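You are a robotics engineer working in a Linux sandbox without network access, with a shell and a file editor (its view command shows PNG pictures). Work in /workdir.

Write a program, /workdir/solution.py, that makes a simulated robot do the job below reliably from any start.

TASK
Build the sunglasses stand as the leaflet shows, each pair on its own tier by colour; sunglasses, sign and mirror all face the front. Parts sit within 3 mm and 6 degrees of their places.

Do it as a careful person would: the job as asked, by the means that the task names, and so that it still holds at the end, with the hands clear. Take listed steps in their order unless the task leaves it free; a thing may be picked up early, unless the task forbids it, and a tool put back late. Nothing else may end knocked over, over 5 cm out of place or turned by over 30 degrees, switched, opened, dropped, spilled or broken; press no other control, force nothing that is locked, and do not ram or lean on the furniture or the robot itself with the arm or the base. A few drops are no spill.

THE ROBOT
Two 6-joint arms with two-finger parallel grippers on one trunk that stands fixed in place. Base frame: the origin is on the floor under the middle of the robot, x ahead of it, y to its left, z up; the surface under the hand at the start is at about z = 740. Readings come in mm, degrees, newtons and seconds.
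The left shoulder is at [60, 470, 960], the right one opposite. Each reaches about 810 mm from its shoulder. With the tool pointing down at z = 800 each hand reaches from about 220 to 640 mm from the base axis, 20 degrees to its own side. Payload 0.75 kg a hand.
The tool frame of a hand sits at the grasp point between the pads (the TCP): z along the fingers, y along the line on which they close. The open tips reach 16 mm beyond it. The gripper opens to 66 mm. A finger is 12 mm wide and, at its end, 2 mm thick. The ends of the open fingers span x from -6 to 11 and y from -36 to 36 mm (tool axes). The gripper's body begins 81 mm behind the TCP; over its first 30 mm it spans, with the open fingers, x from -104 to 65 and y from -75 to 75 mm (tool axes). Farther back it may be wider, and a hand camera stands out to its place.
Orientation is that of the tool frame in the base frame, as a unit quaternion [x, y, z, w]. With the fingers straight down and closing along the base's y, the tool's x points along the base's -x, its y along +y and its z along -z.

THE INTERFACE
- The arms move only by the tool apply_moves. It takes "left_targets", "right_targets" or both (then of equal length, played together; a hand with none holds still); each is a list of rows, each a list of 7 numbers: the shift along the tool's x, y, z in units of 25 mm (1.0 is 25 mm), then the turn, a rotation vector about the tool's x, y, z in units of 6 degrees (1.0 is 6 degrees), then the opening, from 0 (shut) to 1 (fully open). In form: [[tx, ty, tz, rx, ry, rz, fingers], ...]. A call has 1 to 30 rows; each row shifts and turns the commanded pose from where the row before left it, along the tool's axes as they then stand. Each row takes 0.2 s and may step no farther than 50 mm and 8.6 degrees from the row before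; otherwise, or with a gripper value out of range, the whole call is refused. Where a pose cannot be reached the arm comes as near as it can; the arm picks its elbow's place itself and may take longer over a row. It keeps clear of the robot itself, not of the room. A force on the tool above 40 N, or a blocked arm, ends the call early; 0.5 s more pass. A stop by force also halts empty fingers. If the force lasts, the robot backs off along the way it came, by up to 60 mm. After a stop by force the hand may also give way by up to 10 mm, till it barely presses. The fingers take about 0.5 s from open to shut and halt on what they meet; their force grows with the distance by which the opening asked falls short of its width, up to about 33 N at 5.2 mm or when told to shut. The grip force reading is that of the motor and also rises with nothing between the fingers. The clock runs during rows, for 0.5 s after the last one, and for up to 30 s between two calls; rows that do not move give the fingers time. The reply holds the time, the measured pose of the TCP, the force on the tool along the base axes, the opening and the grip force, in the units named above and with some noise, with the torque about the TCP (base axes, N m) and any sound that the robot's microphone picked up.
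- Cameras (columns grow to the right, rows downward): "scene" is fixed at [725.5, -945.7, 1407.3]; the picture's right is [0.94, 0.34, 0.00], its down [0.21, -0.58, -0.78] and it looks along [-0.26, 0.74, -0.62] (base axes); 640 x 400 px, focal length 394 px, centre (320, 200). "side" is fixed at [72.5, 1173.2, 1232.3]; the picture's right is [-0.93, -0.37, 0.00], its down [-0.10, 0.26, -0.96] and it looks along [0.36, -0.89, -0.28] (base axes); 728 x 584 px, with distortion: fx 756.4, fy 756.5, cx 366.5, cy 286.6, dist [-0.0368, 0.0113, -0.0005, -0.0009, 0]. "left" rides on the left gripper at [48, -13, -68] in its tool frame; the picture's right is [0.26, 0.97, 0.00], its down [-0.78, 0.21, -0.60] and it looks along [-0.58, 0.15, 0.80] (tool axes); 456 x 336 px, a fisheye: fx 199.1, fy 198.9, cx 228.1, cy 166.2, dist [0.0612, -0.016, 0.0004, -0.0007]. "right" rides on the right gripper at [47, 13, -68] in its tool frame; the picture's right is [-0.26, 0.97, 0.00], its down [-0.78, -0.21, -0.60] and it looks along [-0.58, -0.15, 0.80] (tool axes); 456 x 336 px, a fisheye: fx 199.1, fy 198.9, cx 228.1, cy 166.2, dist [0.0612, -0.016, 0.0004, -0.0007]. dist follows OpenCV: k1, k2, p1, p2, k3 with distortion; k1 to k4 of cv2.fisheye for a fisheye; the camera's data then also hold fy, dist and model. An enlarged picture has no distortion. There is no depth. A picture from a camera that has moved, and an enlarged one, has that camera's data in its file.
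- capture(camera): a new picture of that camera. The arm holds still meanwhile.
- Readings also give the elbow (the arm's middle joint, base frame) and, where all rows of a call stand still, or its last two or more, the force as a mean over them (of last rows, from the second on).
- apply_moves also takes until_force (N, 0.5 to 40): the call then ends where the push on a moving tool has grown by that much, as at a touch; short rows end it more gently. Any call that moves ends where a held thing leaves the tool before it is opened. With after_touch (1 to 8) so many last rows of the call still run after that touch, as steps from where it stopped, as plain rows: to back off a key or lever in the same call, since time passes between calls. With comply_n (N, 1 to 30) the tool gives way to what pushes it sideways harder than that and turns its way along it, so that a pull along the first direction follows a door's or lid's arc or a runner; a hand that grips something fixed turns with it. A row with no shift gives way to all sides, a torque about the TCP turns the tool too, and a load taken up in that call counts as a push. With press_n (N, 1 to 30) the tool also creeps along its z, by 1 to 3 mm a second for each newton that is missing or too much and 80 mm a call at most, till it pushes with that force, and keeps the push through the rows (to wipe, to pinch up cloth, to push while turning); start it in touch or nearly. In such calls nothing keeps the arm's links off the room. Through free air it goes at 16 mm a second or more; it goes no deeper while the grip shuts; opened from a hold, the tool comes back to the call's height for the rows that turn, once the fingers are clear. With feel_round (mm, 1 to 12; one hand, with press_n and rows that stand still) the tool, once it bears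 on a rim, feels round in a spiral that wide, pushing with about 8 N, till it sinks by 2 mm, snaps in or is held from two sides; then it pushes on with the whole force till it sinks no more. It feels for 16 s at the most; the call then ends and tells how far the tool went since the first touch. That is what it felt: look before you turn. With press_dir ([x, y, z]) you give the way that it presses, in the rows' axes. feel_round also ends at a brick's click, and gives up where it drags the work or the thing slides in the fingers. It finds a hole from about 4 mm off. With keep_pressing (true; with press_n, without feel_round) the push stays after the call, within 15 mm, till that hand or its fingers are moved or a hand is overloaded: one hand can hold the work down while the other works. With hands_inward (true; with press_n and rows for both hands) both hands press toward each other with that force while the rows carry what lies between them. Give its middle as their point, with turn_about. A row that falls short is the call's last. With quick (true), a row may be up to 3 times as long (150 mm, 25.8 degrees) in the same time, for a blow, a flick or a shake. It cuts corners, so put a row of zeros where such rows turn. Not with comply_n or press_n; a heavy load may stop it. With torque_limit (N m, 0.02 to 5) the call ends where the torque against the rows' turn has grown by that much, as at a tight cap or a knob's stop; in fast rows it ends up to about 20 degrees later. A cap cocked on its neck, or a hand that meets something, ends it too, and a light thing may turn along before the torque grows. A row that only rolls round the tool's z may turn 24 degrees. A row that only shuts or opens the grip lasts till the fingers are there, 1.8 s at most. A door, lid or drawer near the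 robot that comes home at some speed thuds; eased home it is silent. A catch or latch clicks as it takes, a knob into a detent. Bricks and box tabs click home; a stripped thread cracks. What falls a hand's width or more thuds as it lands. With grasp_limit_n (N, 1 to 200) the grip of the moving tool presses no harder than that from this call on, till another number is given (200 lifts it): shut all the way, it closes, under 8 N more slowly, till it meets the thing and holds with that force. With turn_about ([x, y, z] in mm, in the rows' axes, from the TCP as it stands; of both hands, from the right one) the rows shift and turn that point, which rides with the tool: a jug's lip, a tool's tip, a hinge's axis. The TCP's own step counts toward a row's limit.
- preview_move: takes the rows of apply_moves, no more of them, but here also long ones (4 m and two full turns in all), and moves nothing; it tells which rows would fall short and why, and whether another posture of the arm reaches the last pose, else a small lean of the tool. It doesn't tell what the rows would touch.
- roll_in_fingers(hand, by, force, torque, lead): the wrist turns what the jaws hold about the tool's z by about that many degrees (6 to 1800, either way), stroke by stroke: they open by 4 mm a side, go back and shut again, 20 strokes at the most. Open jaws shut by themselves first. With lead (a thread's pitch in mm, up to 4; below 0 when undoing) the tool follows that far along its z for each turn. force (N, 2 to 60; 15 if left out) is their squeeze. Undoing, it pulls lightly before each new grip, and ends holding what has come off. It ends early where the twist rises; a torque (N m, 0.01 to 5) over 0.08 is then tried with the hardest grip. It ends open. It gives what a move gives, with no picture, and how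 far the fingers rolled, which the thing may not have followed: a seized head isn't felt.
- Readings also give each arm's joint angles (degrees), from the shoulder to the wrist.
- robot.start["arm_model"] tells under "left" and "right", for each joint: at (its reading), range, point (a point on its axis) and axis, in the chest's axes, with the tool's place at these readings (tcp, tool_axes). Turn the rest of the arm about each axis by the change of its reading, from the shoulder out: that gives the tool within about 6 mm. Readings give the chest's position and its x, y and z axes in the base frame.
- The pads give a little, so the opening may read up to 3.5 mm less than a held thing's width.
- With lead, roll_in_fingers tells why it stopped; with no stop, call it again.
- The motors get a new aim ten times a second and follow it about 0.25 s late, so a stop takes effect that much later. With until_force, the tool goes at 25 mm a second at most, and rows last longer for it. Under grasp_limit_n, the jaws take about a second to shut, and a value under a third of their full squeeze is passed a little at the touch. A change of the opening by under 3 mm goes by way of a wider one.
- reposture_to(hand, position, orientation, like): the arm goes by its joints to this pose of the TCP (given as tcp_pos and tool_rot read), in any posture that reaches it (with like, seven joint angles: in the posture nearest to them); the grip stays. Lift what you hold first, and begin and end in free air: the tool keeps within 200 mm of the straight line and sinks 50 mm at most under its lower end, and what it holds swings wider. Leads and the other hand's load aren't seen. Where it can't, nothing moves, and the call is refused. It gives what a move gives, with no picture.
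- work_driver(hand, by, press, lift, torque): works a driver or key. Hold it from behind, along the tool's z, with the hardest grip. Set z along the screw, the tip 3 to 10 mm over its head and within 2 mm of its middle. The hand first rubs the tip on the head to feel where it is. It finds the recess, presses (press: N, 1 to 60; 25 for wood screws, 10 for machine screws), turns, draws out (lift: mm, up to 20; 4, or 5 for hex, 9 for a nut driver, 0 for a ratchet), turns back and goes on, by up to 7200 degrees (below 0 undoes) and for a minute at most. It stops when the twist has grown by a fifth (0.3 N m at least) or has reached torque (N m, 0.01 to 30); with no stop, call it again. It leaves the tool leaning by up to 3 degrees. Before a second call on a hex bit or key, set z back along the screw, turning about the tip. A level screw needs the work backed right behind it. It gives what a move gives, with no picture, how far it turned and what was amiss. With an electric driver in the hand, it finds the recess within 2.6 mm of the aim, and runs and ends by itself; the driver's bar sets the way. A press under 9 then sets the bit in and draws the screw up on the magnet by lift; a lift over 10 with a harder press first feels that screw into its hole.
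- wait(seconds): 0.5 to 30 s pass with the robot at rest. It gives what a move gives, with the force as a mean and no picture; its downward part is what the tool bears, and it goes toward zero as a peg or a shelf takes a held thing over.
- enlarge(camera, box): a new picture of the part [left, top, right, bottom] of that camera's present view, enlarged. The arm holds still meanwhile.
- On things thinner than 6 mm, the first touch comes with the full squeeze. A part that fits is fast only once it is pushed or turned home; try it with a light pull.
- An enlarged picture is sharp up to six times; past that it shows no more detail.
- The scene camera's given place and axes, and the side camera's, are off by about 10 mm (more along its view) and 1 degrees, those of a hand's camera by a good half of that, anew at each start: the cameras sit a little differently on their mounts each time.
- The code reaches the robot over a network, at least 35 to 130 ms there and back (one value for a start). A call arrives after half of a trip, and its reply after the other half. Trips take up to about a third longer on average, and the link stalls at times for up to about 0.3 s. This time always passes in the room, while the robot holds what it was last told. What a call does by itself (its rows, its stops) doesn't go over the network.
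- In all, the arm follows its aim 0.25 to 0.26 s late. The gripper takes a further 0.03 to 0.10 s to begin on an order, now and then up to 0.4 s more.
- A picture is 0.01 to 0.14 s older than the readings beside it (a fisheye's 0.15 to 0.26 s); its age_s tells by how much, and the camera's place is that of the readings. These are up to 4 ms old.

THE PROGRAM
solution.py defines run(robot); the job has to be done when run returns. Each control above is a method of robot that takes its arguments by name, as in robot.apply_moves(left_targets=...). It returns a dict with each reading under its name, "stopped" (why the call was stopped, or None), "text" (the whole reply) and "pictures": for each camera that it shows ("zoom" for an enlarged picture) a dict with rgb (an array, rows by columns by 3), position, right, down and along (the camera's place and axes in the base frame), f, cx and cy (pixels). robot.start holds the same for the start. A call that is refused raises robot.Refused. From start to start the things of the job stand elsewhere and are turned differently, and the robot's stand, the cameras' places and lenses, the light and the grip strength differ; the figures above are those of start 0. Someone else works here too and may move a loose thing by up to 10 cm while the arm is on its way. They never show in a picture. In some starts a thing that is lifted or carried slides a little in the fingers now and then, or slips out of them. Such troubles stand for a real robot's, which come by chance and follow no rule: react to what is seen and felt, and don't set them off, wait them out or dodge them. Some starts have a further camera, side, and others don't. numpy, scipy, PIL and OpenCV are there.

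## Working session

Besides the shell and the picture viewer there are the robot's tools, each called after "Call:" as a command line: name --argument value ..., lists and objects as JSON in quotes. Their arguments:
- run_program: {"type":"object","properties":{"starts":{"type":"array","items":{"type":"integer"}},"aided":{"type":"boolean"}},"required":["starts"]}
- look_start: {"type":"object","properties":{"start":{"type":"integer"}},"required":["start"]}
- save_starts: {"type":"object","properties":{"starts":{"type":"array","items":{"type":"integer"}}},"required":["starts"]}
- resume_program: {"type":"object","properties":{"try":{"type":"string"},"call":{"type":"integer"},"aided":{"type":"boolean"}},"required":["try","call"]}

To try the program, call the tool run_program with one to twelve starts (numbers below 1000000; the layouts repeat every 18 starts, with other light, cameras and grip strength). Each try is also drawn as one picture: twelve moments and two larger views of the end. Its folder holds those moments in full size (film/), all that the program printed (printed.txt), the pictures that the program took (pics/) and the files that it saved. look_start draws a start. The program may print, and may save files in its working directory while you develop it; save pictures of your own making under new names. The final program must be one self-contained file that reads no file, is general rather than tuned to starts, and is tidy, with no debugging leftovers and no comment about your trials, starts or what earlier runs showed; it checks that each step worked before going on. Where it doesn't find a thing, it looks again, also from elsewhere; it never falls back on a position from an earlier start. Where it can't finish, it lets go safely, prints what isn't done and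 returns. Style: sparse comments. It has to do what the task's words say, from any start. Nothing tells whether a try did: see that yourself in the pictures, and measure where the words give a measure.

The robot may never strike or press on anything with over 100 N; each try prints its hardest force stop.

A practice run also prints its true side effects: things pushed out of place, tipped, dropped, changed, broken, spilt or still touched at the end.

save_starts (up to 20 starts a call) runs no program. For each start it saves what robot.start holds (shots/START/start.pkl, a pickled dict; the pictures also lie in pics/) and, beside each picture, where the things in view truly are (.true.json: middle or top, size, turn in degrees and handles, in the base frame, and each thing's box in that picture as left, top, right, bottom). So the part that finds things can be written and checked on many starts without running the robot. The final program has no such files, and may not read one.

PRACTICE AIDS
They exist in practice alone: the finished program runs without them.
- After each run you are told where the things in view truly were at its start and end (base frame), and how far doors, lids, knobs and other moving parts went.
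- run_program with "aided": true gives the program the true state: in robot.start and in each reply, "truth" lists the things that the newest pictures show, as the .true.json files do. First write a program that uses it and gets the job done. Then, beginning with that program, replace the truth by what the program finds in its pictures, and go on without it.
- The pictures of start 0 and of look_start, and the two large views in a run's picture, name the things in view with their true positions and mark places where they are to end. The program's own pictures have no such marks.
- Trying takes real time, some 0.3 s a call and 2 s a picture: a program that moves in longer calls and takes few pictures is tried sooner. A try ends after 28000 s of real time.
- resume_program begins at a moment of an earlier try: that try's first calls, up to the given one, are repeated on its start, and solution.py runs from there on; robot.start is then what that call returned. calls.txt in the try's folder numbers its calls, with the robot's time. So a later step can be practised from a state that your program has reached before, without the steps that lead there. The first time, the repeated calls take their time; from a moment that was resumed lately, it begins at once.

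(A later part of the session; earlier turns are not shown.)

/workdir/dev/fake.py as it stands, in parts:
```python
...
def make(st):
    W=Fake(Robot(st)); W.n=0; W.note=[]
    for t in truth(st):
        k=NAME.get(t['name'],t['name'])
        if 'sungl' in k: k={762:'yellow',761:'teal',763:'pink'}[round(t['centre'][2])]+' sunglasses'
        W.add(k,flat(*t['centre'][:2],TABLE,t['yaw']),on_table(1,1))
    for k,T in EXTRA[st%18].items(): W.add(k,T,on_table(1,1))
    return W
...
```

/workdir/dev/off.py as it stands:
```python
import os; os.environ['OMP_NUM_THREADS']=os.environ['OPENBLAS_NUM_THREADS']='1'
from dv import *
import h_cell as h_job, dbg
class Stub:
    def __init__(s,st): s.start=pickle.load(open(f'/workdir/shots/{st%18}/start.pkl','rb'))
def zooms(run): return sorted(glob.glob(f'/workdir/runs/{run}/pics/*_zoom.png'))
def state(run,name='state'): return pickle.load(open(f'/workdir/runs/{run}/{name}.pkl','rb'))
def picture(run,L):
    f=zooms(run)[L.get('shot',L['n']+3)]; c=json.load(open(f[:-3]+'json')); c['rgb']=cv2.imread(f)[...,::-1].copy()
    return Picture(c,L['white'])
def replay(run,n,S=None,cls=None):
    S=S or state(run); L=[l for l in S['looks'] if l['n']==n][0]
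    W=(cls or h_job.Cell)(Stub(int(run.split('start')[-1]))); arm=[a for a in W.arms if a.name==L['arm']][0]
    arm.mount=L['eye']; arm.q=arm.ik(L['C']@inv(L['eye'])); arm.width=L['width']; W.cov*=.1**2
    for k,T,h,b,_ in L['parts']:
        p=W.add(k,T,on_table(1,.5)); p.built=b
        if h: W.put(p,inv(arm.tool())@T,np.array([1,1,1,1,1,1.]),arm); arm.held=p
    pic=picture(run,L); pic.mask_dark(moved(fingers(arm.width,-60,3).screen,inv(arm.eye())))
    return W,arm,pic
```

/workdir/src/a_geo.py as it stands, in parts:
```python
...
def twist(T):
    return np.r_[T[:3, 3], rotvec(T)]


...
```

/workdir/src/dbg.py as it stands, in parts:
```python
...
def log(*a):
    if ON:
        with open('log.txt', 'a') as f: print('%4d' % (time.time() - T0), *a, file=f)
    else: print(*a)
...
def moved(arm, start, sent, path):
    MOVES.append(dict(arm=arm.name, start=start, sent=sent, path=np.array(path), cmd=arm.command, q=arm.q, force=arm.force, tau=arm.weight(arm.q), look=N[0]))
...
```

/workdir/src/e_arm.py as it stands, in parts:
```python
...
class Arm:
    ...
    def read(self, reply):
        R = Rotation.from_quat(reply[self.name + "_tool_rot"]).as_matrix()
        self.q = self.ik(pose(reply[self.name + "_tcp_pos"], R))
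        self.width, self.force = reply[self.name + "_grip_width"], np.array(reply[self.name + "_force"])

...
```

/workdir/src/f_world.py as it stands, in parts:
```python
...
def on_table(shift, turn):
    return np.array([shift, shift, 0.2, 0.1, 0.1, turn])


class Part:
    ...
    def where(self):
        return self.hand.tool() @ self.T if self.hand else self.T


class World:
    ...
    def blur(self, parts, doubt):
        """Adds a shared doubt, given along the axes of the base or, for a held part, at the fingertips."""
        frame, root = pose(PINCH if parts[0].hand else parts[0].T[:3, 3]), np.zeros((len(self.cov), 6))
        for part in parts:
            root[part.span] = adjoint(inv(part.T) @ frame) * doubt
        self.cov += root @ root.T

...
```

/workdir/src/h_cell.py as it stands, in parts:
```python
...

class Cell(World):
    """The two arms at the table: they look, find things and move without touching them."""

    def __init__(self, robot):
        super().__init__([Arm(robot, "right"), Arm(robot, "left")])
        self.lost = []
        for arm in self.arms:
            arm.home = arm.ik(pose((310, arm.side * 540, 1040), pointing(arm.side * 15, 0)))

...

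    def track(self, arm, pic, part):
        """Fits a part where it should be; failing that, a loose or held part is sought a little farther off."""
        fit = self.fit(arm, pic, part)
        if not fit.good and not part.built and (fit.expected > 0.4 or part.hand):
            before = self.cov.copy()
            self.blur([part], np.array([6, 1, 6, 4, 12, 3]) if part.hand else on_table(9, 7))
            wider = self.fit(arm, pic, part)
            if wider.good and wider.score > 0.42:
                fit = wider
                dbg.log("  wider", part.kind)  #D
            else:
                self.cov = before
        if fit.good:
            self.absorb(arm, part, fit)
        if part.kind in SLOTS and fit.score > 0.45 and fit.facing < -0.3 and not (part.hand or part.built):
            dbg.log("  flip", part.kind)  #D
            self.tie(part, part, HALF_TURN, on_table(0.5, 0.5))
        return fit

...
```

```bash
cd /workdir/src; cat i_join.py j_job.py
```

```text
from i_hands import *  #D

# ---------------------------------------------------------------- joining

PLAY = {"beam": (0.3, 0.3, 0.1, 0.15, 0.15, 1.3), "sign": (0.3, 0.3, 0.2, 1.5, 0.3, 0.3),
        "mirror": (0.3, 0.3, 0.2, 1.5, 0.3, 0.6), "sunglasses": (1, 1, 0.3, 0.4, 0.4, 0.8)}


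def play_of(part):
    return np.array(PLAY.get(part.kind.split()[-1], (0.25, 0.25, 0.1, 0.2, 0.2, 0.9)))


def misfit(part):
    return twist(inv(part.parent.T @ part.place) @ part.where())


class Joiner(Hands):
    """Fits parts into the stand."""

    def __init__(self, robot):
        super().__init__(robot)
        self.stand = []

    def loosen(self):
        """After a touch each part of the stand may lie anywhere within its play."""
        offsets = [np.clip(misfit(part), -2 * play_of(part), 2 * play_of(part)) for part in self.stand[1:]]
        self.blur(self.stand[:1], on_table(0.7, 0.3))
        for part, offset in zip(self.stand[1:], offsets):
            kept = 1 if "sunglasses" in part.kind else 0.6
            self.tie(part, part.parent, part.place @ nudge(kept * offset), play_of(part))

    def squared(self, T, limit):
        """The pose T turned about its upright, by no more than the limit, to run with the plinth."""
        turn = (heading((inv(T) @ self.stand[0].T)[:3, 0]) + 90) % 180 - 90
        return T @ flat(0, 0, 0, np.clip(turn, -limit, limit))

    def peek(self, arm, goal, height, parent):
        """The posture beside the goal from which the camera sees most of what is to take the held part."""
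        points = app(parent.T, parent.shape.edges[:, :3])
        points = points[np.argsort(norm(points - goal[:3, 3] - 15 * Z, axis=1))[:200:2]]
        shifts = np.r_[[0 * X], 45 * spin(2, np.arange(0, 360, 45))[:, :, 0]] + height * Z
        T = goal @ pose(shifts) @ inv(arm.held.T)
        q, ease = reachable(arm, T)
        solids = np.r_[moved(arm.held.shape.screen, arm.held.T), fingers(arm.width, -60).screen]
        shows = [1 - hidden(app(inv(t @ arm.eye()), points), moved(solids, inv(arm.eye()))).mean() for t in T]
        free = (ease > 0) & (self.obstacles().clearance(arm, q, self.hand(arm)) > 12)
        return q[np.argmax(np.where(free, shows, 0) + 0.05 * (np.arange(len(q)) == 0))]

    def lower(self, arm, goal, heights):
        """Comes down over a pose without ever rising, as a joint that turns back first loses its way."""
        height = (arm.held.where() - goal)[2, 3]
        for i, step in enumerate([*heights, heights[-1], heights[-1]]):
            miss = self.carry(arm, raised(goal, min(step, height - 0.7)))
            height = (arm.held.where() - goal)[2, 3]
            if i >= len(heights) - 1 and (norm(miss[:2]) < 0.9 or height < heights[-1] - 1.2):
                break

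    def enter_slot(self, arm, goal, depth):
        """Dips one corner of a tab into its slot, slides it against two walls and rights it there."""
        half = TABS[arm.held.kind]

        def leaning(signs, x, y, z, pitch, roll):
            corner = np.r_[signs * half, -depth]
            R = spin(1, signs[0] * np.degrees(pitch / half[0] / 2)) @ spin(0, -signs[1] * roll)
            return goal @ pose(np.r_[signs * (half + [x, y]), z], R) @ pose(-corner)

        def ease(signs):
            q, ease = reachable(arm, leaning(signs, -4, -half[1], 0, 8, 20)[None] @ inv(arm.held.T))
            return min(ease[0], self.obstacles().clearance(arm, q, spheres(arm.width, arm))[0])

        signs = max(lattice((1, -1), (1, -1)), key=ease)
        self.lower(arm, leaning(signs, -4, -half[1], 0, 8, 20), (8, 3))
        for stage in ((-4, -half[1], -2.5, 8, 20), (-4, 1.5, -4, 8, 16), (-4, 1, -4.5, 8, 3), (2.5, 0.5, -5, 8, 0),
                      (1.5, 0, -8, 4, 0)):
            self.carry(arm, leaning(signs, *stage), 0.1, 0)

    def enter_over(self, arm, goal, depth):
        self.lower(arm, goal, (depth + 5.5, depth + 3))
        self.carry(arm, raised(goal, max(depth - 5, 0)), 0.1, 0)

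    def height_over(self, arm, parent, place, depth):
        """How high the held part truly stands over its place. A beam tips under it, which only a picture shows."""
        part = arm.held
        pic = arm.zoom(np.r_[app(parent.T @ place, lattice((-45, 45), (-25, 25), (0, 15))), [parent.T[:3, 3]]])
        self.age(arm)
        self.blur([part], IN_GRIP)
        self.track(arm, pic, part)
        held, fits = inv(arm.eye()) @ part.T, []
        for height, aside in ((0, 0.7), (depth, 2)):
            root = adjoint(place) * [aside, aside, 1.5, 2.5, 1.5, 1.5]
            fits.append(Fit(pic, parent.shape, held @ pose(-height * Z) @ inv(place), root @ root.T, self.screens(arm, parent)))
        dbg.log("  over", [(round(f.score, 2), f.n, f.n and (inv(f.T @ place) @ held)[:3, 3]) for f in fits])  #D
        best = max(fits, key=lambda fit: fit.score)
        return (inv(best.T @ place) @ held)[2, 3] if best.good else 0

    def go_in(self, arm, parent, place, depth, stray):
        """One try at putting the held part in; tells whether it went home."""
        part = arm.held
        goal = self.squared(parent.T @ place, 0.4) @ pose(stray)
        (self.enter_slot if part.kind in TABS else self.enter_over)(arm, goal, depth)
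        if (part.where() - goal)[2, 3] > max(depth - 2.5, 3):
            return False
        goal = self.squared(self.squared(parent.T, 1.5 * ("bar" in part.kind)) @ place, 1)
        for push in (1, 3, 5):
            if self.carry(arm, goal, 0.12, push)[2] < 2:
                break
        height = (part.where() - goal)[2, 3]
        if "bar" in part.kind:
            height = self.height_over(arm, parent, place, depth)
        dbg.log("  home %.1f" % height)  #D
        return height < 4

    def let_go(self, arm, depth):
        """Opens the hand and looks whether the part sits in its place; if not, grips it again."""
        part, g, score, tool = arm.held, arm.grip, arm.held.score, arm.tool()
        self.release(arm)
        part.built = True
        for rise in (28, 55):
            self.reach(arm, raised(tool, rise))
            self.loosen()
            self.blur([part], np.array([1, 1, 1, 1, 1, 1]))
            seen = part in self.watch(arm, part, part.parent, around=part.parent.T @ part.place)
            miss = abs(misfit(part))
            dbg.log("  RESULT", part.kind, seen, "%.2f %.2f" % (part.score, score), misfit(part))  #D
            if seen and part.score > 0.72 * min(score, 0.6) and norm(miss[:2]) < 2.2 and miss[2] < 2 and miss[3:].max() < 4:
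                self.reach(arm, raised(tool, HOVER + 5))
                return True
        part.built = False
        if not seen or miss[3:].max() > 8:
            self.put(part, raised(part.parent.T @ part.place, depth / 2), np.array([2, 2, 3, 2, 2, 2]))
        self.reach(arm, raised(part.T @ GRIPS[part.kind].poses[g], 8))
        self.close_on(part, arm, g)
        return False

    def insert(self, arm, parent, place, depth):
        """Fits the held part at its place in the parent's frame."""
        part = arm.held
        part.parent, part.place = parent, place
        for attempt in range(8):
            self.loosen()
            if attempt % 2 == 0:
                self.travel(arm, self.peek(arm, parent.T @ place, depth + 28, parent))
                if parent not in self.check_held(arm, parent, around=parent.T @ place):
                    raise Trouble("the %s does not show" % parent.kind)
                self.carry(arm, raised(parent.T @ place, depth + 20), 0.5)
            self.carry(arm, raised(parent.T @ place, depth + 10))
            self.check_held(arm, parent, around=parent.T @ place)
            dbg.checkpoint(self, "enter")  #D
            stray = (attempt > 2) * spin(2, 150 * attempt)[:, 0]
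            home = self.go_in(arm, parent, place, depth, stray)
            dbg.log("  try", attempt, home)  #D
            if home and self.let_go(arm, depth):
                self.stand.append(part)
                return
            self.carry(arm, raised(part.where(), depth + 18 - misfit(part)[2]), 0.3)
        raise Trouble("the %s does not go in" % part.kind)
from i_join import *  #D

# ---------------------------------------------------------------- the job

RESTAGE, HANDOVER = 50, 110


def stand_at(T):
    poses = [T]
    for _, parent, place, _ in STEPS[1:]:
        poses.append(poses[parent] @ pose(place))
    return [(SHAPES[step[0]], T) for step, T in zip(STEPS, poses)]


def turns(kind):
    return np.array([np.eye(4), HALF_TURN][:2 if SHAPES[kind].period == 180 else 1])


def track_between(start, end):
    n = 2 + int(norm((end - start)[:3, 3]) / 25)
    return pose(np.linspace(start[:3, 3], end[:3, 3], n), start[:3, :3])


def detours(kind, placing):
    """What it costs each arm to get on from each grip: by setting the part down, and by passing it over."""
    grips = GRIPS[kind]
    parked = np.where(grips.upright, (placing + grips.costs).min() + RESTAGE, np.inf)
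    passed = np.full_like(placing, np.inf)
    for _ in range(2):
        taken = np.minimum(np.minimum(placing, parked), passed) + np.where(grips.skews, np.inf, grips.costs)
        passed = np.array([np.where(grips.shareable, costs, np.inf).min(1) for costs in taken[::-1]]) + HANDOVER
    return parked, passed


class Job(Joiner):
    def __init__(self, robot):
        super().__init__(robot)
        self.site = self.track_to_site = None

    def loose(self, kind=None):
        return [p for p in self.parts if not p.built and p.kind in PINCHES and kind in (None, p.kind)]

    def fixtures(self, more=()):
        return Obstacles([(p.shape, p.T) for p in self.parts if p.kind in ("holder", "leaflet")] + [*more])

    def placing(self, kind, goal, obstacles, depth):
        """What each grip of each arm costs at the goal."""
        grips = GRIPS[kind]
        costs = [self.costs(kind, T, obstacles, depth + 30, grips.firm) for T in goal @ turns(kind)]
        return np.min(costs, 0) - grips.costs

    def in_the_way(self, site):
        """The things that stand on the plinth's way to the site, or too near it."""
        plinth = self.the("plinth")

        def gap(part):
            local = app(inv(track_between(plinth.T, site)), app(part.T, part.shape.edges[::6, :3]))
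            gaps = norm(np.maximum(abs(local[..., :2]) - [60, 86], 0), axis=-1)
            return min(gaps[1:].min() - 10, (gaps[-1] - np.where(local[-1, :, 2] > 40, 35, 0)).min())
        staying = norm((site - plinth.T)[:3, 3]) < 1
        return [part for part in self.parts if part is not plinth and gap(part) < (-9 if staying else 0)]

    def choose_site(self):
        """Where the stand is easiest to build. The plinth is too heavy to lift, so it keeps its heading."""
        here, fixtures, taking = self.the("plinth").T, self.fixtures(), {}
        for kind, grips in GRIPS.items():
            costs = [self.costs(kind, part.T, fixtures, only=grips.firm) - grips.costs for part in self.loose(kind)]
            taking[kind] = np.minimum(costs, HANDOVER if kind in SLOTS else RESTAGE).mean(0) + grips.costs
        sites = [here] + [pose((x, y, TABLE), here[:3, :3]) for x, y in lattice(range(330, 520, 30), range(-170, 200, 30))]
        efforts = [sum(30 if part.kind in PINCHES and part.kind not in SLOTS else np.inf for part in self.in_the_way(site))
                   + 40 * (site is not here) + 0.1 * norm((site - here)[:3, 3]) for site in sites]
        best, chosen = np.inf, None
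        for i in np.argsort(efforts):
            cost, stand = efforts[i], stand_at(sites[i])
            if app(sites[i], SHAPES["plinth"].corners)[:, 0].min() < 245 and i:
                continue
            for n in (18, 1, 3, 13, 4, 14, 5, 15, 17, 2, 16):
                if cost < best:
                    kind, _, _, depth = STEPS[n]
                    cost += (self.placing(kind, stand[n][1], self.fixtures(stand[:n]), depth) + taking[kind]).min()
            if cost < best:
                best, chosen = cost, sites[i]
        dbg.log("SITE", chosen is not None and chosen[:2, 3], heading(here[:3, 0]), best)  #D
        if chosen is None:
            raise Trouble("there is no place where the arms can build the stand")
        return chosen

    def park(self, arm, onward=None):
        """Sets the held part down on a free spot, off the site, from which it can be taken on its onward way."""
        part, grips, plinth = arm.held, GRIPS[arm.held.kind], self.the("plinth")
        onward = np.tile(np.where(grips.firm, 0, np.inf), (2, 1)) if onward is None else onward
        track = [(plinth.shape, T) for T in track_between(plinth.T, self.site)] if plinth else []
        now, later = self.obstacles(), self.obstacles(more=stand_at(self.site) + track)
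        spots = pose(RNG.uniform((290, -700, TABLE), (680, 500, TABLE), (6000, 3)), spin(2, RNG.uniform(0, 360, 6000)))
        spots = spots[reachable(arm, spots @ inv(part.T))[1] > 6]
        ahead = np.where(grips.upright, onward + grips.costs + 20 * (1 + grips.poses[:, 2, 2]), np.inf)
        ahead = np.min([np.where(reachable(self.arms[a], spots @ grips.poses[g])[1] > 8, ahead[a, g], np.inf)
                        for a in (0, 1) for g in np.argsort(ahead[a])[:12]], 0)
        outline = app(spots, part.shape.edges[::len(part.shape.edges) // 40, :3])
        room = np.where(outline[..., 0].min(1) > 255, later.distance(outline, table=False), 0)
        bound = 0.02 * norm((spots - part.where())[:, :2, 3], axis=1) + np.where(room > 14, 0.8 * (50 - room), np.inf)
        best, chosen = np.inf, None
        for n, i in enumerate(np.argsort(bound + ahead)[:200]):
            cost = bound[i] + access(arm, (spots[i] @ inv(part.T))[None], np.array([arm.wide]), now, HOVER)[0]
            if cost < best and (n < 15 or chosen is None):
                cost += (self.costs(part.kind, spots[i], later, only=np.isfinite(onward).any(0)) + onward).min()
                best, chosen = (cost, spots[i]) if cost < best else (best, chosen)
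        if chosen is None:
            raise Trouble("there is no room to set the %s down" % part.kind)
        dbg.log("PARK", part.kind, chosen[:2, 3], round(best))  #D
        self.set_down(arm, chosen)

    def holding(self):
        return next((arm for arm in self.arms if arm.held), None)

    def take(self, parts, onward):
        """Picks up the one of these parts that costs least, with what each grip costs afterwards."""
        costs = np.array([self.costs(part.kind, part.T, self.obstacles(part)) + onward for part in parts])
        if np.isinf(costs.min()):
            raise Trouble("the %s is out of reach" % parts[0].kind)
        i, a, g = np.unravel_index(costs.argmin(), costs.shape)
        self.pick(parts[i], self.arms[a], g)

    def bring(self, kind, goal, depth):
        """Gets a part of this kind into a hand so that it can go to the goal; tells the arm and the part's turn."""
        grips = GRIPS[kind]
        placing = self.placing(kind, goal, self.obstacles(), depth)
        parked, passed = detours(kind, placing)
        onward = np.minimum(np.minimum(placing, parked), passed)
        for _ in range(8):
            arm = self.holding()
            if not arm:
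                self.take(self.loose(kind), onward)
                continue
            if arm.held.kind != kind:
                self.park(arm)
                continue
            a, g = self.arms.index(arm), arm.grip
            T = goal @ turns(kind) @ inv(arm.held.T)
            direct = access(arm, T, np.full(len(T), arm.wide), self.obstacles(), depth + 30, -3)
            if grips.firm[g] and direct.min() < min(parked[g], passed[a, g], 1000) + 20:
                return arm, turns(kind)[direct.argmin()]
            if parked[g] < passed[a, g]:
                self.park(arm, placing)
            else:
                self.hand_over(arm, onward[1 - a] + grips.costs)
        raise Trouble("no way to bring the %s" % kind)

    def turn_holder(self):
        """Where the sign or the mirror is out of reach, the holder is turned and drawn in a little by the sign."""
        sign, holder, grips = self.the("sign"), self.the("holder"), GRIPS["sign"]
        others, apart = self.obstacles(sign), self.obstacles(*map(self.the, ("holder", *SLOTS)))

        def price(move):
            around = self.obstacles(*self.loose(), holder, more=[(SHAPES["holder"], move @ holder.T)])
            return sum(self.costs(kind, move @ self.the(kind).T, around, only=GRIPS[kind].firm).min() for kind in SLOTS)
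        if price(np.eye(4)) < 75:
            return
        options, arm = [], min(self.arms, key=lambda arm: norm(arm.shoulder - sign.T[:3, 3]))
        for skew, far, turn in lattice((0, -10, 10, -20, 20), (0, 15, 30), (0, -45, 45)):
            turned = about(sign.T[:3, 3], skew)
            move = pose(far * spin(2, heading(arm.shoulder - sign.T[:3, 3]) + turn)[:, 0]) @ turned
            cost = sum(access(arm, T @ sign.T @ grips.poses, grips.openings + 0.5 * abs(skew), others, HOVER)
                       for T in (turned, move)) + np.where(grips.firm, 0, np.inf)
            room = apart.distance(app(move @ holder.T, holder.shape.edges[:, :3]), table=False)
            options.append((price(move) + 0.3 * (cost.min() + far + abs(skew)) + 5 * max(5 - room, 0), cost.argmin(), move, skew))
        cost, g, move, skew = min(options, key=lambda option: option[0])
        dbg.log("HOLDER", price(np.eye(4)), cost, skew, (move @ holder.T - holder.T)[:2, 3])  #D
        if cost < price(np.eye(4)):
            self.drag(sign, arm, g, move @ sign.T, skew)

    def lay_plinth(self):
        plinth = self.the("plinth")
        for _ in range(4):
            self.site = self.choose_site()
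            while self.holding() or self.in_the_way(self.site):
                if not self.holding():
                    part = min(self.in_the_way(self.site), key=lambda p: self.costs(p.kind, p.T, self.obstacles(p)).min())
                    self.take([part], np.where(GRIPS[part.kind].upright, 0, np.inf))
                self.park(self.holding())
            if norm((self.site - plinth.T)[:3, 3]) < 10:
                break
            track = track_between(plinth.T, self.site)
            costs = np.maximum.accumulate([self.costs("plinth", T, self.obstacles(plinth)) for T in track])
            costs = costs[1:] + 20 * np.arange(len(track) - 1)[::-1, None, None]
            if not np.isfinite(costs.min()):
                raise Trouble("the plinth cannot be moved")
            i, a, g = np.unravel_index(costs.argmin(), costs.shape)
            self.drag(plinth, self.arms[a], g, track[i + 1])
        plinth.built, self.site = True, plinth.T
        self.stand.append(plinth)

    def add_part(self, kind, parent, place, depth):
        dbg.checkpoint(self, kind)  #D
        parent, plinth = self.stand[parent], self.stand[0]
        place = next(turn for turn in (np.eye(4), HALF_TURN) if (parent.T @ turn)[:3, 0] @ plinth.T[:3, 0] > 0) @ pose(place)
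        arm, turn = self.bring(kind, parent.T @ place, depth)
        self.insert(arm, parent, place @ turn, depth)

    def recover(self):
        """After a mishap: finds out what the hands hold, lifts them clear and looks for what is missing."""
        for arm in self.arms:
            if arm.held:
                arm.jaws(0)
            if arm.held and arm.width < 1.5:
                self.forget(arm.held)
                arm.held = None
            if self.obstacles().clearance(arm, arm.q[None], self.hand(arm))[0] < 25:
                self.reach(arm, raised(arm.tool(), 40))
        self.find_missing()

    def build(self):
        dbg.checkpoint(self, "start")  #D
        for _ in range(8):
            try:
                if not self.stand:
                    self.turn_holder()
                    self.lay_plinth()
                for step in STEPS[len(self.stand):]:
                    self.add_part(*step)
                self.travel(self.arms[0], self.arms[0].home)
                return
            except Trouble as trouble:
                dbg.log("TROUBLE", trouble)  #D
                print(trouble)
                self.recover()
                if any(self.missing(kind) for kind in PINCHES):
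                    raise


def run(robot):
    robot = dbg.Counted(robot)  #D
    job = Job(robot)
    try:
        job.survey()
        dbg.save(job, "survey")  #D
        job.build()
    except Trouble as trouble:
        print("Not done:", trouble)
    finally:  #D
        dbg.save(job)  #D
```

```bash
cd /workdir; cat dev/fake.py; cat src/dbg.py; cat dev/res.py dev/use.sh dev/lg.sh
```

```text
from off import *
import j_job as J, e_arm, traceback
e_arm.FRICTION[:]=0; e_arm.GIVE[:]=0; e_arm.DRAG[:]=0; e_arm.Arm.anchor=lambda s:None
NAME={'stand plinth':'plinth','tier beam':'beam','stand post':'post'}
class Robot(Stub):
    def __init__(s,st):
        super().__init__(st); s.T={n:pose(s.start[n+'_tcp_pos'],Rotation.from_quat(s.start[n+'_tool_rot']).as_matrix()) for n in('left','right')}; s.t=0; s.grab=0
    def apply_moves(s,left_targets=None,right_targets=None,**o):
        n='left' if left_targets else 'right'; rows=left_targets or right_targets; s.t+=.2*len(rows)+.7
        for r in rows: s.T[n]=s.T[n]@nudge(np.array(r[:6])*[25,25,25,6,6,6])
        return {n+'_tcp_pos':s.T[n][:3,3],n+'_tool_rot':Rotation.from_matrix(s.T[n][:3,:3]).as_quat(),n+'_grip_width':r[6]*66 or s.grab,n+'_force':[0,0,0],'stopped':None,'text':''}
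class Fake(J.Job):
    def look(s,arm,points,*first): arm.robot.t+=1.5; return list(first)
    def close_on(s,part,arm,g,*a):
        arm.robot.grab=J.GRIPS[part.kind].widths[g]-1; s.n+=1; G=J.GRIPS[part.kind].poses[g]; part.score=.6; s.note.append('%s%s%d%s'%(dbg.short(part.kind)[:2],arm.name[0].upper(),round(np.degrees(np.arctan2(G[2,0],-G[2,2]))),'s'*int(J.GRIPS[part.kind].skews[g]!=0))); return super().close_on(part,arm,g,*a)
    def set_down(s,*a): s.note[-1]='('+s.note[-1]+')'; return super().set_down(*a)
    def hand_over(s,*a): s.note.append('PASS'); return super().hand_over(*a)
    def height_over(s,*a): return 0
    def recover(s): raise
EXTRA=pickle.load(open('/workdir/dev/extra.pkl','rb')) if os.path.exists('/workdir/dev/extra.pkl') else {}
def make(st):
    W=Fake(Robot(st)); W.n=0; W.note=[]
    for t in truth(st):
        k=NAME.get(t['name'],t['name'])
        if 'sungl' in k: k={762:'yellow',761:'teal',763:'pink'}[round(t['centre'][2])]+' sunglasses'
        W.add(k,flat(*t['centre'][:2],TABLE,t['yaw']),on_table(1,1))
    for k,T in EXTRA[st%18].items(): W.add(k,T,on_table(1,1))
    return W
if __name__=='__main__':
    v=len(sys.argv)>2
    if not v: dbg.log=lambda *a:None
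    for st in eval(sys.argv[1]):
        if st%18 not in EXTRA: continue
        W=make(st); t=time.time(); err=''
        try: W.build() if hasattr(W,'build') else (W.lay_plinth(),[W.add_part(*s) for s in STEPS[1:]])
        except Trouble as e: err='TROUBLE '+str(e)
        print(st,'cpu %.0f robot %.0f picks %d'%(time.time()-t,W.arms[0].robot.t,W.n),W.site is not None and W.site[:2,3].round(),err,' '.join(W.note),flush=True)
import pickle, time, os, numpy as np, cv2
ON = os.path.basename(os.path.dirname(os.getcwd())) == 'runs'
N = [0]; SHOT = [0]; MOVES = []; LOOKS = []; T0 = time.time()
def log(*a):
    if ON:
        with open('log.txt', 'a') as f: print('%4d' % (time.time() - T0), *a, file=f)
    else: print(*a)
np.set_printoptions(precision=1, suppress=True, linewidth=170)
def overlay(W, arm, pic, parts, name):
    import d_vision as D
    im = pic.rgb.copy()
    for p, col in parts:
        tr = D.Trace(pic, p.shape, W.predict(arm, p)[0], W.screens(arm, p), 3, 400)
        for u, v in tr.uv: cv2.circle(im, (int(round(u * 8)), int(round(v * 8))), 4, col, -1, cv2.LINE_AA, 3)
    os.makedirs('o', exist_ok=True); cv2.imwrite('o/%s.jpg' % name, im[..., ::-1], [cv2.IMWRITE_JPEG_QUALITY, 90])
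def short(k): return k.replace(' sunglasses', '').replace('temple bar', 'tbar').replace('grooved bar', 'gbar')
def looked(W, arm, pic, fits):
    if not ON: return
    N[0] += 1
    log('L%d' % N[0], arm.name[0], ' '.join('%s%s[%.2f %.2f %.2f n%d s%.1f]' % ('' if f.good else '!', short(p.kind), f.score, f.weakest, f.fill, f.n, f.strain) for p, f in fits.items()))
    overlay(W, arm, pic, [(p, (0, 255, 0) if f.good else (255, 0, 0)) for p, f in fits.items()], '%03d' % N[0])
    LOOKS.append(dict(n=N[0], shot=SHOT[0] - 1, arm=arm.name, f=pic.f, c=pic.c, white=pic.white, C=arm.camera(), eye=arm.eye(), width=arm.width, q=arm.q, parts=[(p.kind, p.where(), bool(p.hand), p.built, (fits[p].score, fits[p].n) if p in fits else (0, 0)) for p in W.parts]))
def found(W, arm, pic, parts):
    if not ON: return
    log('  found', ' '.join('%s%s %.2f' % (short(p.kind), p.T[:2, 3].round(), p.score) for p in parts))
    log('  tried', ' '.join('%s%s[%.2f %.2f %.2f]' % (short(k), T[:2, 3].round(), f.score, f.weakest, f.fill) for f, k, T in W.tried if f.score > .25))
    if parts: overlay(W, arm, pic, [(p, (0, 255, 255) if p in parts else (0, 255, 0)) for p in W.parts if p.hand in (None, arm)], '%03d' % N[0])
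def moved(arm, start, sent, path):
    MOVES.append(dict(arm=arm.name, start=start, sent=sent, path=np.array(path), cmd=arm.command, q=arm.q, force=arm.force, tau=arm.weight(arm.q), look=N[0]))
def save(W, name='state'):
    if not ON: return
    pickle.dump(dict(parts=[(p.kind, p.T, p.built) for p in W.parts], cal=[a.cal for a in W.arms], moves=MOVES, looks=LOOKS), open(name + '.pkl', 'wb'))

CALLS = [0]
class Counted:
    def __init__(s, r): s.r = r; s.start = r.start; s.Refused = r.Refused
    def __getattr__(s, n):
        f = getattr(s.r, n)
        def g(**k):
            CALLS[0] += 1; out = f(**k)
            if out.get('stopped') or k.get('press_n'): log('  REPLY', out['stopped'], '|', ' '.join(l for l in out['text'].split('\n') if not l.startswith(('left_', 'right_', 'chest', 'time')))[:330])
            return out
        return g
def checkpoint(job, label=''):
    if not ON: return
    robot = job.arms[0].robot; shapes = [p.shape for p in job.parts]
    for a in job.arms: a.robot = None
    for p in job.parts: p.shape = None
    os.makedirs('ck', exist_ok=True); pickle.dump(job, open('ck/%d.pkl' % CALLS[0], 'wb'))
    for a in job.arms: a.robot = robot
    for p, s in zip(job.parts, shapes): p.shape = s
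    log('CHECKPOINT', CALLS[0], label)
def restore(robot, run, call):
    import c_parts
    job = pickle.load(open('/workdir/runs/%s/ck/%d.pkl' % (run, call), 'rb')); CALLS[0] = call
    for a in job.arms: a.robot = Counted(robot) if robot else None
    for p in job.parts: p.shape = c_parts.SHAPES[p.kind]
    return job
from j_job import *
import json
def run(robot):
    r,c=open('/workdir/dev/res.txt').read().split()
    job=dbg.restore(robot,r,int(c))
    try: job.build()
    except Trouble as t: print('Not done:',t)
    finally: dbg.save(job)
#!/bin/bash
# use.sh module [run call]
sed -i "s/^from .* import run/from $1 import run/" /workdir/solution.py; [ -n "$2" ] && echo "$2 $3" > /workdir/dev/res.txt; true
#!/bin/bash
# lg.sh run from_pattern nlines [width]
grep -v -e '  found' -e '  tried' /workdir/runs/$1/log.txt | sed -n "/$2/,\$p" | cut -c1-${4:-150} | head -${3:-60}
```

View /workdir/start0/pics/000_scene.png

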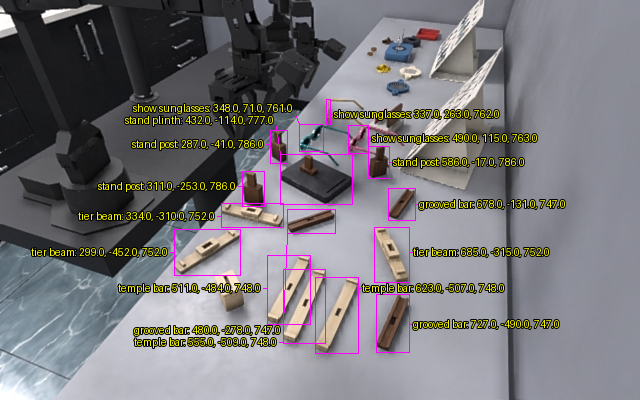

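```bash
cd /workdir; export OMP_NUM_THREADS=1; python - <<'E'
import re
p='src/h_cell.py'; s=open(p).read()
old=s[s.index('    def track(self'):s.index('        if fit.good:\n            self.absorb')]
new='''    def track(self, arm, pic, part):
        """Fits a part where it should be, and also a little farther off if it is held or may have been moved."""
        fit = self.fit(arm, pic, part)
        if part.hand or (not fit.good and not part.built and fit.expected > 0.4):
            before = self.cov.copy()
            self.blur([part], SLID * (1 if fit.good else 3) if part.hand else on_table(9, 7))
            wider = self.fit(arm, pic, part)
            if wider.good and (wider.score * wider.n > 1.02 * fit.score * fit.n + 2 if fit.good else wider.score > 0.42):
                dbg.log("  wider", part.kind, fit.good and twist(inv(fit.T) @ wider.T), "%.2f %d" % (fit.score, fit.n))  #D
                fit = wider
            else:
                self.cov = before
'''
s=s.replace(old,new).replace('''class Cell(World):''','''SLID = np.array([2.1, 0.35, 2.1, 1, 3.5, 0.9])


class Cell(World):''')
open(p,'w').write(s)
E
cd dev; (python fake.py "range(0,18,2)" > /tmp/f0.txt 2>&1 &) ; python fake.py "range(1,18,2)" > /tmp/f1.txt 2>&1; sleep 15; cat /tmp/f0.txt /tmp/f1.txt | sort -n | cut -c1-330
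```

```text
0 cpu 19 robot 970 picks 24 [360.  10.]  (teL0) (poR0) plR0 siL18 beR9 tbR0 gbR0 yeL9 poR0 beR9 tbR0 (gbR45s) gbR9 teL18 poR27 beR36 tbR-9 (gbR36s) gbR18 (piL0) piL27 poL-45 caR-27 miL36
out of the left arm's reach
out of the right arm's reach
the grooved bar is out of reach
the grooved bar is out of reach
the post is out of reach
the sign is out of reach
the sign is out of reach
the temple bar is out of reach
there is no room to set the temple bar down
there is no room to set the temple bar down
there is no room to set the temple bar down
there is no room to set the temple bar down
1 cpu 17 robot 931 picks 23 [360. -50.]  (poR0) (beR0) plR9 siL-9 beR0 tbR18 gbR36 yeL-9 poR0 beR0 tbR18 (gbR27s) gbR0 teL-18 poR0 beR27 tbR36 (gbR-45s) gbR0 piL-27 poL36 caR36 miL45
2 cpu 16 robot 900 picks 21 [384.  12.]  (poR0) plL54 siL0 beR18 tbR27 gbR0 yeL0 poR18 beR18 tbR36 (gbR45s) gbR0 teL0 poR27 beR27 tbR36 gbR45 piL9 poR36 caR45 miL45
3 cpu 10 robot 579 picks 14 [459. -16.] TROUBLE the grooved bar is out of reach siL0 beR9 tbR0 gbR27 yeL18 poR9 beR18 tbR0 gbR-36 teL18 poR18 beR-27 (tbR45s) tbR9
4 cpu 13 robot 575 picks 14 [330.  10.] TROUBLE there is no room to set the temple bar down plR0 siL18 beR0 tbR-27 gbR18 yeL0 poR0 beR18 tbR27 gbR18 teL9 poR27 beR18 tbR36s
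5 cpu 13 robot 584 picks 15 [360. -80.] TROUBLE the temple bar is out of reach (poR0) plR0 siL9 beR0 tbR0 gbR0 yeL18 poR0 beR0 (tbR-45s) tbR0 gbR0 teL18 poR18 beR0
6 cpu 17 robot 712 picks 17 [330. -20.] TROUBLE out of the right arm's reach (teL0) (poR0) plR0 siL-27 beR0 tbR18 gbR0 yeL18 poR0 beR0 tbR36 gbR18 (teL0) teL27 poR0 beR45 tbR36
7 cpu 21 robot 319 picks 9 [351.  30.] TROUBLE there is no room to set the temple bar down siL9 (teR0) (poR0) (piL0) (poR-9) plR-45 siL0 beR9 tbR0
8 cpu 15 robot 629 picks 16 [ 330. -110.] TROUBLE the grooved bar is out of reach (gbR0) plR0 siL0 beR0 tbR0 gbR0 yeL18 poR0 beR0 tbR0 gbR0 teR0 poR-9 beR27 (tbR45s) tbR0
9 cpu 13 robot 1055 picks 23 [577. 121.]  siL36 beL18 (tbR0) tbL27 gbL18 yeL27 poL27 beL-36 (tbR0) tbL18 gbL45 teL27 poL18 beL-54 (tbR45) tbL18 (gbR45s) gbL36 piL36 poL36 (caR0) caL45 miL54
10 cpu 6 robot 0 picks 0 [446. -86.] TROUBLE the sign is out of reach 
11 cpu 16 robot 245 picks 7 [390.  10.] TROUBLE there is no room to set the temple bar down (poL0) (teL0) (poL0) plR36 siL27 beR9 tbR0
12 cpu 14 robot 898 picks 22 [360.  70.]  (teL0) (piL0) plL9 siL0 beR18 tbR9 gbR18 yeL0 poL0 beR18 tbR9 gbR27 teL0 poR45 beR27 tbR18 (gbR-45s) gbR36 piL9 poR27 caR45 miL18
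13 cpu 13 robot 113 picks 3 [360. -20.] TROUBLE out of the left arm's reach (poR0) plR27 siL27
14 cpu 10 robot 725 picks 17 [432. -35.] TROUBLE the post is out of reach siL9 beR9 tbR18 gbR27 yeL9 poR9 beR18 tbR27 (gbR45s) gbR0 teL18 poL36 beR27 tbR36 (gbR36s) gbR9 piL27
15 cpu 16 robot 923 picks 22 [360. -50.]  (teL0) (piL9) (poL36) plR45 siL0 beR0 tbR0 gbR0 yeL0 poL27 beR0 tbR9 gbR36 teL9 poL27 beR9 tbR27 gbR36 piL18 poL-54 caR27 miL54
16 cpu 20 robot 424 picks 11 [330.  10.] TROUBLE there is no room to set the temple bar down (teL0) (poR0) plR27 siL18 beR0 tbR-27 gbR27 yeL0 poL0 beR9 tbR0
17 cpu 4 robot 0 picks 0 [ 435. -120.] TROUBLE the sign is out of reach 
```

```bash
cd /workdir/dev; cat > top.py <<'E'
from fake import *
COL={'plinth':(60,60,60),'beam':(0,160,220),'temple bar':(0,200,0),'grooved bar':(30,60,160),'post':(120,40,40),'cap':(200,120,0),'sign':(0,0,255),'mirror':(255,0,255),'holder':(160,160,160),'leaflet':(200,200,200)}
def draw(W,label,S=.42):
    im=np.full((int(700*S),int(1200*S),3),255,np.uint8)
    px=lambda p:np.c_[(520-p[...,1].ravel())*S,(900-p[...,0].ravel())*S]
    for a in W.arms:
        for r in (598,735): cv2.circle(im,tuple(px(a.shoulder[None])[0].astype(int)),int(r*S),(220,220,255),1)
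    for p in W.parts:
        for box in app(p.where(),p.shape.corners).reshape(-1,8,3):
            h=cv2.convexHull((px(box)*8).astype(np.int32)); c=COL.get(p.kind,(0,200,200) if 'yel' in p.kind else (160,160,0) if 'teal' in p.kind else (200,100,255))
            cv2.polylines(im,[h],True,c,1,cv2.LINE_AA,3)
        if p.kind=='plinth': cv2.circle(im,tuple(px(app(p.T,[[0,-72,0]]))[0].astype(int)),3,(0,0,255),-1)
    cv2.putText(im,label,(3,14),0,.5,(0,0,0),1); cv2.rectangle(im,(0,0),im.shape[1::-1],(0,0,0),1)
    return im
def sheet(ims,c=3):
    ims+= [ims[0]*0]*(-len(ims)%c); cv2.imwrite('/workdir/v/m.png',np.vstack([np.hstack(ims[i:i+c]) for i in range(0,len(ims),c)]))
if __name__=='__main__': sheet([draw(make(s),str(s)) for s in eval(sys.argv[1])])
E
OMP_NUM_THREADS=1 python top.py "[3,4,5,7,8,10,11,14,17]"
```

```text
(no output)
```

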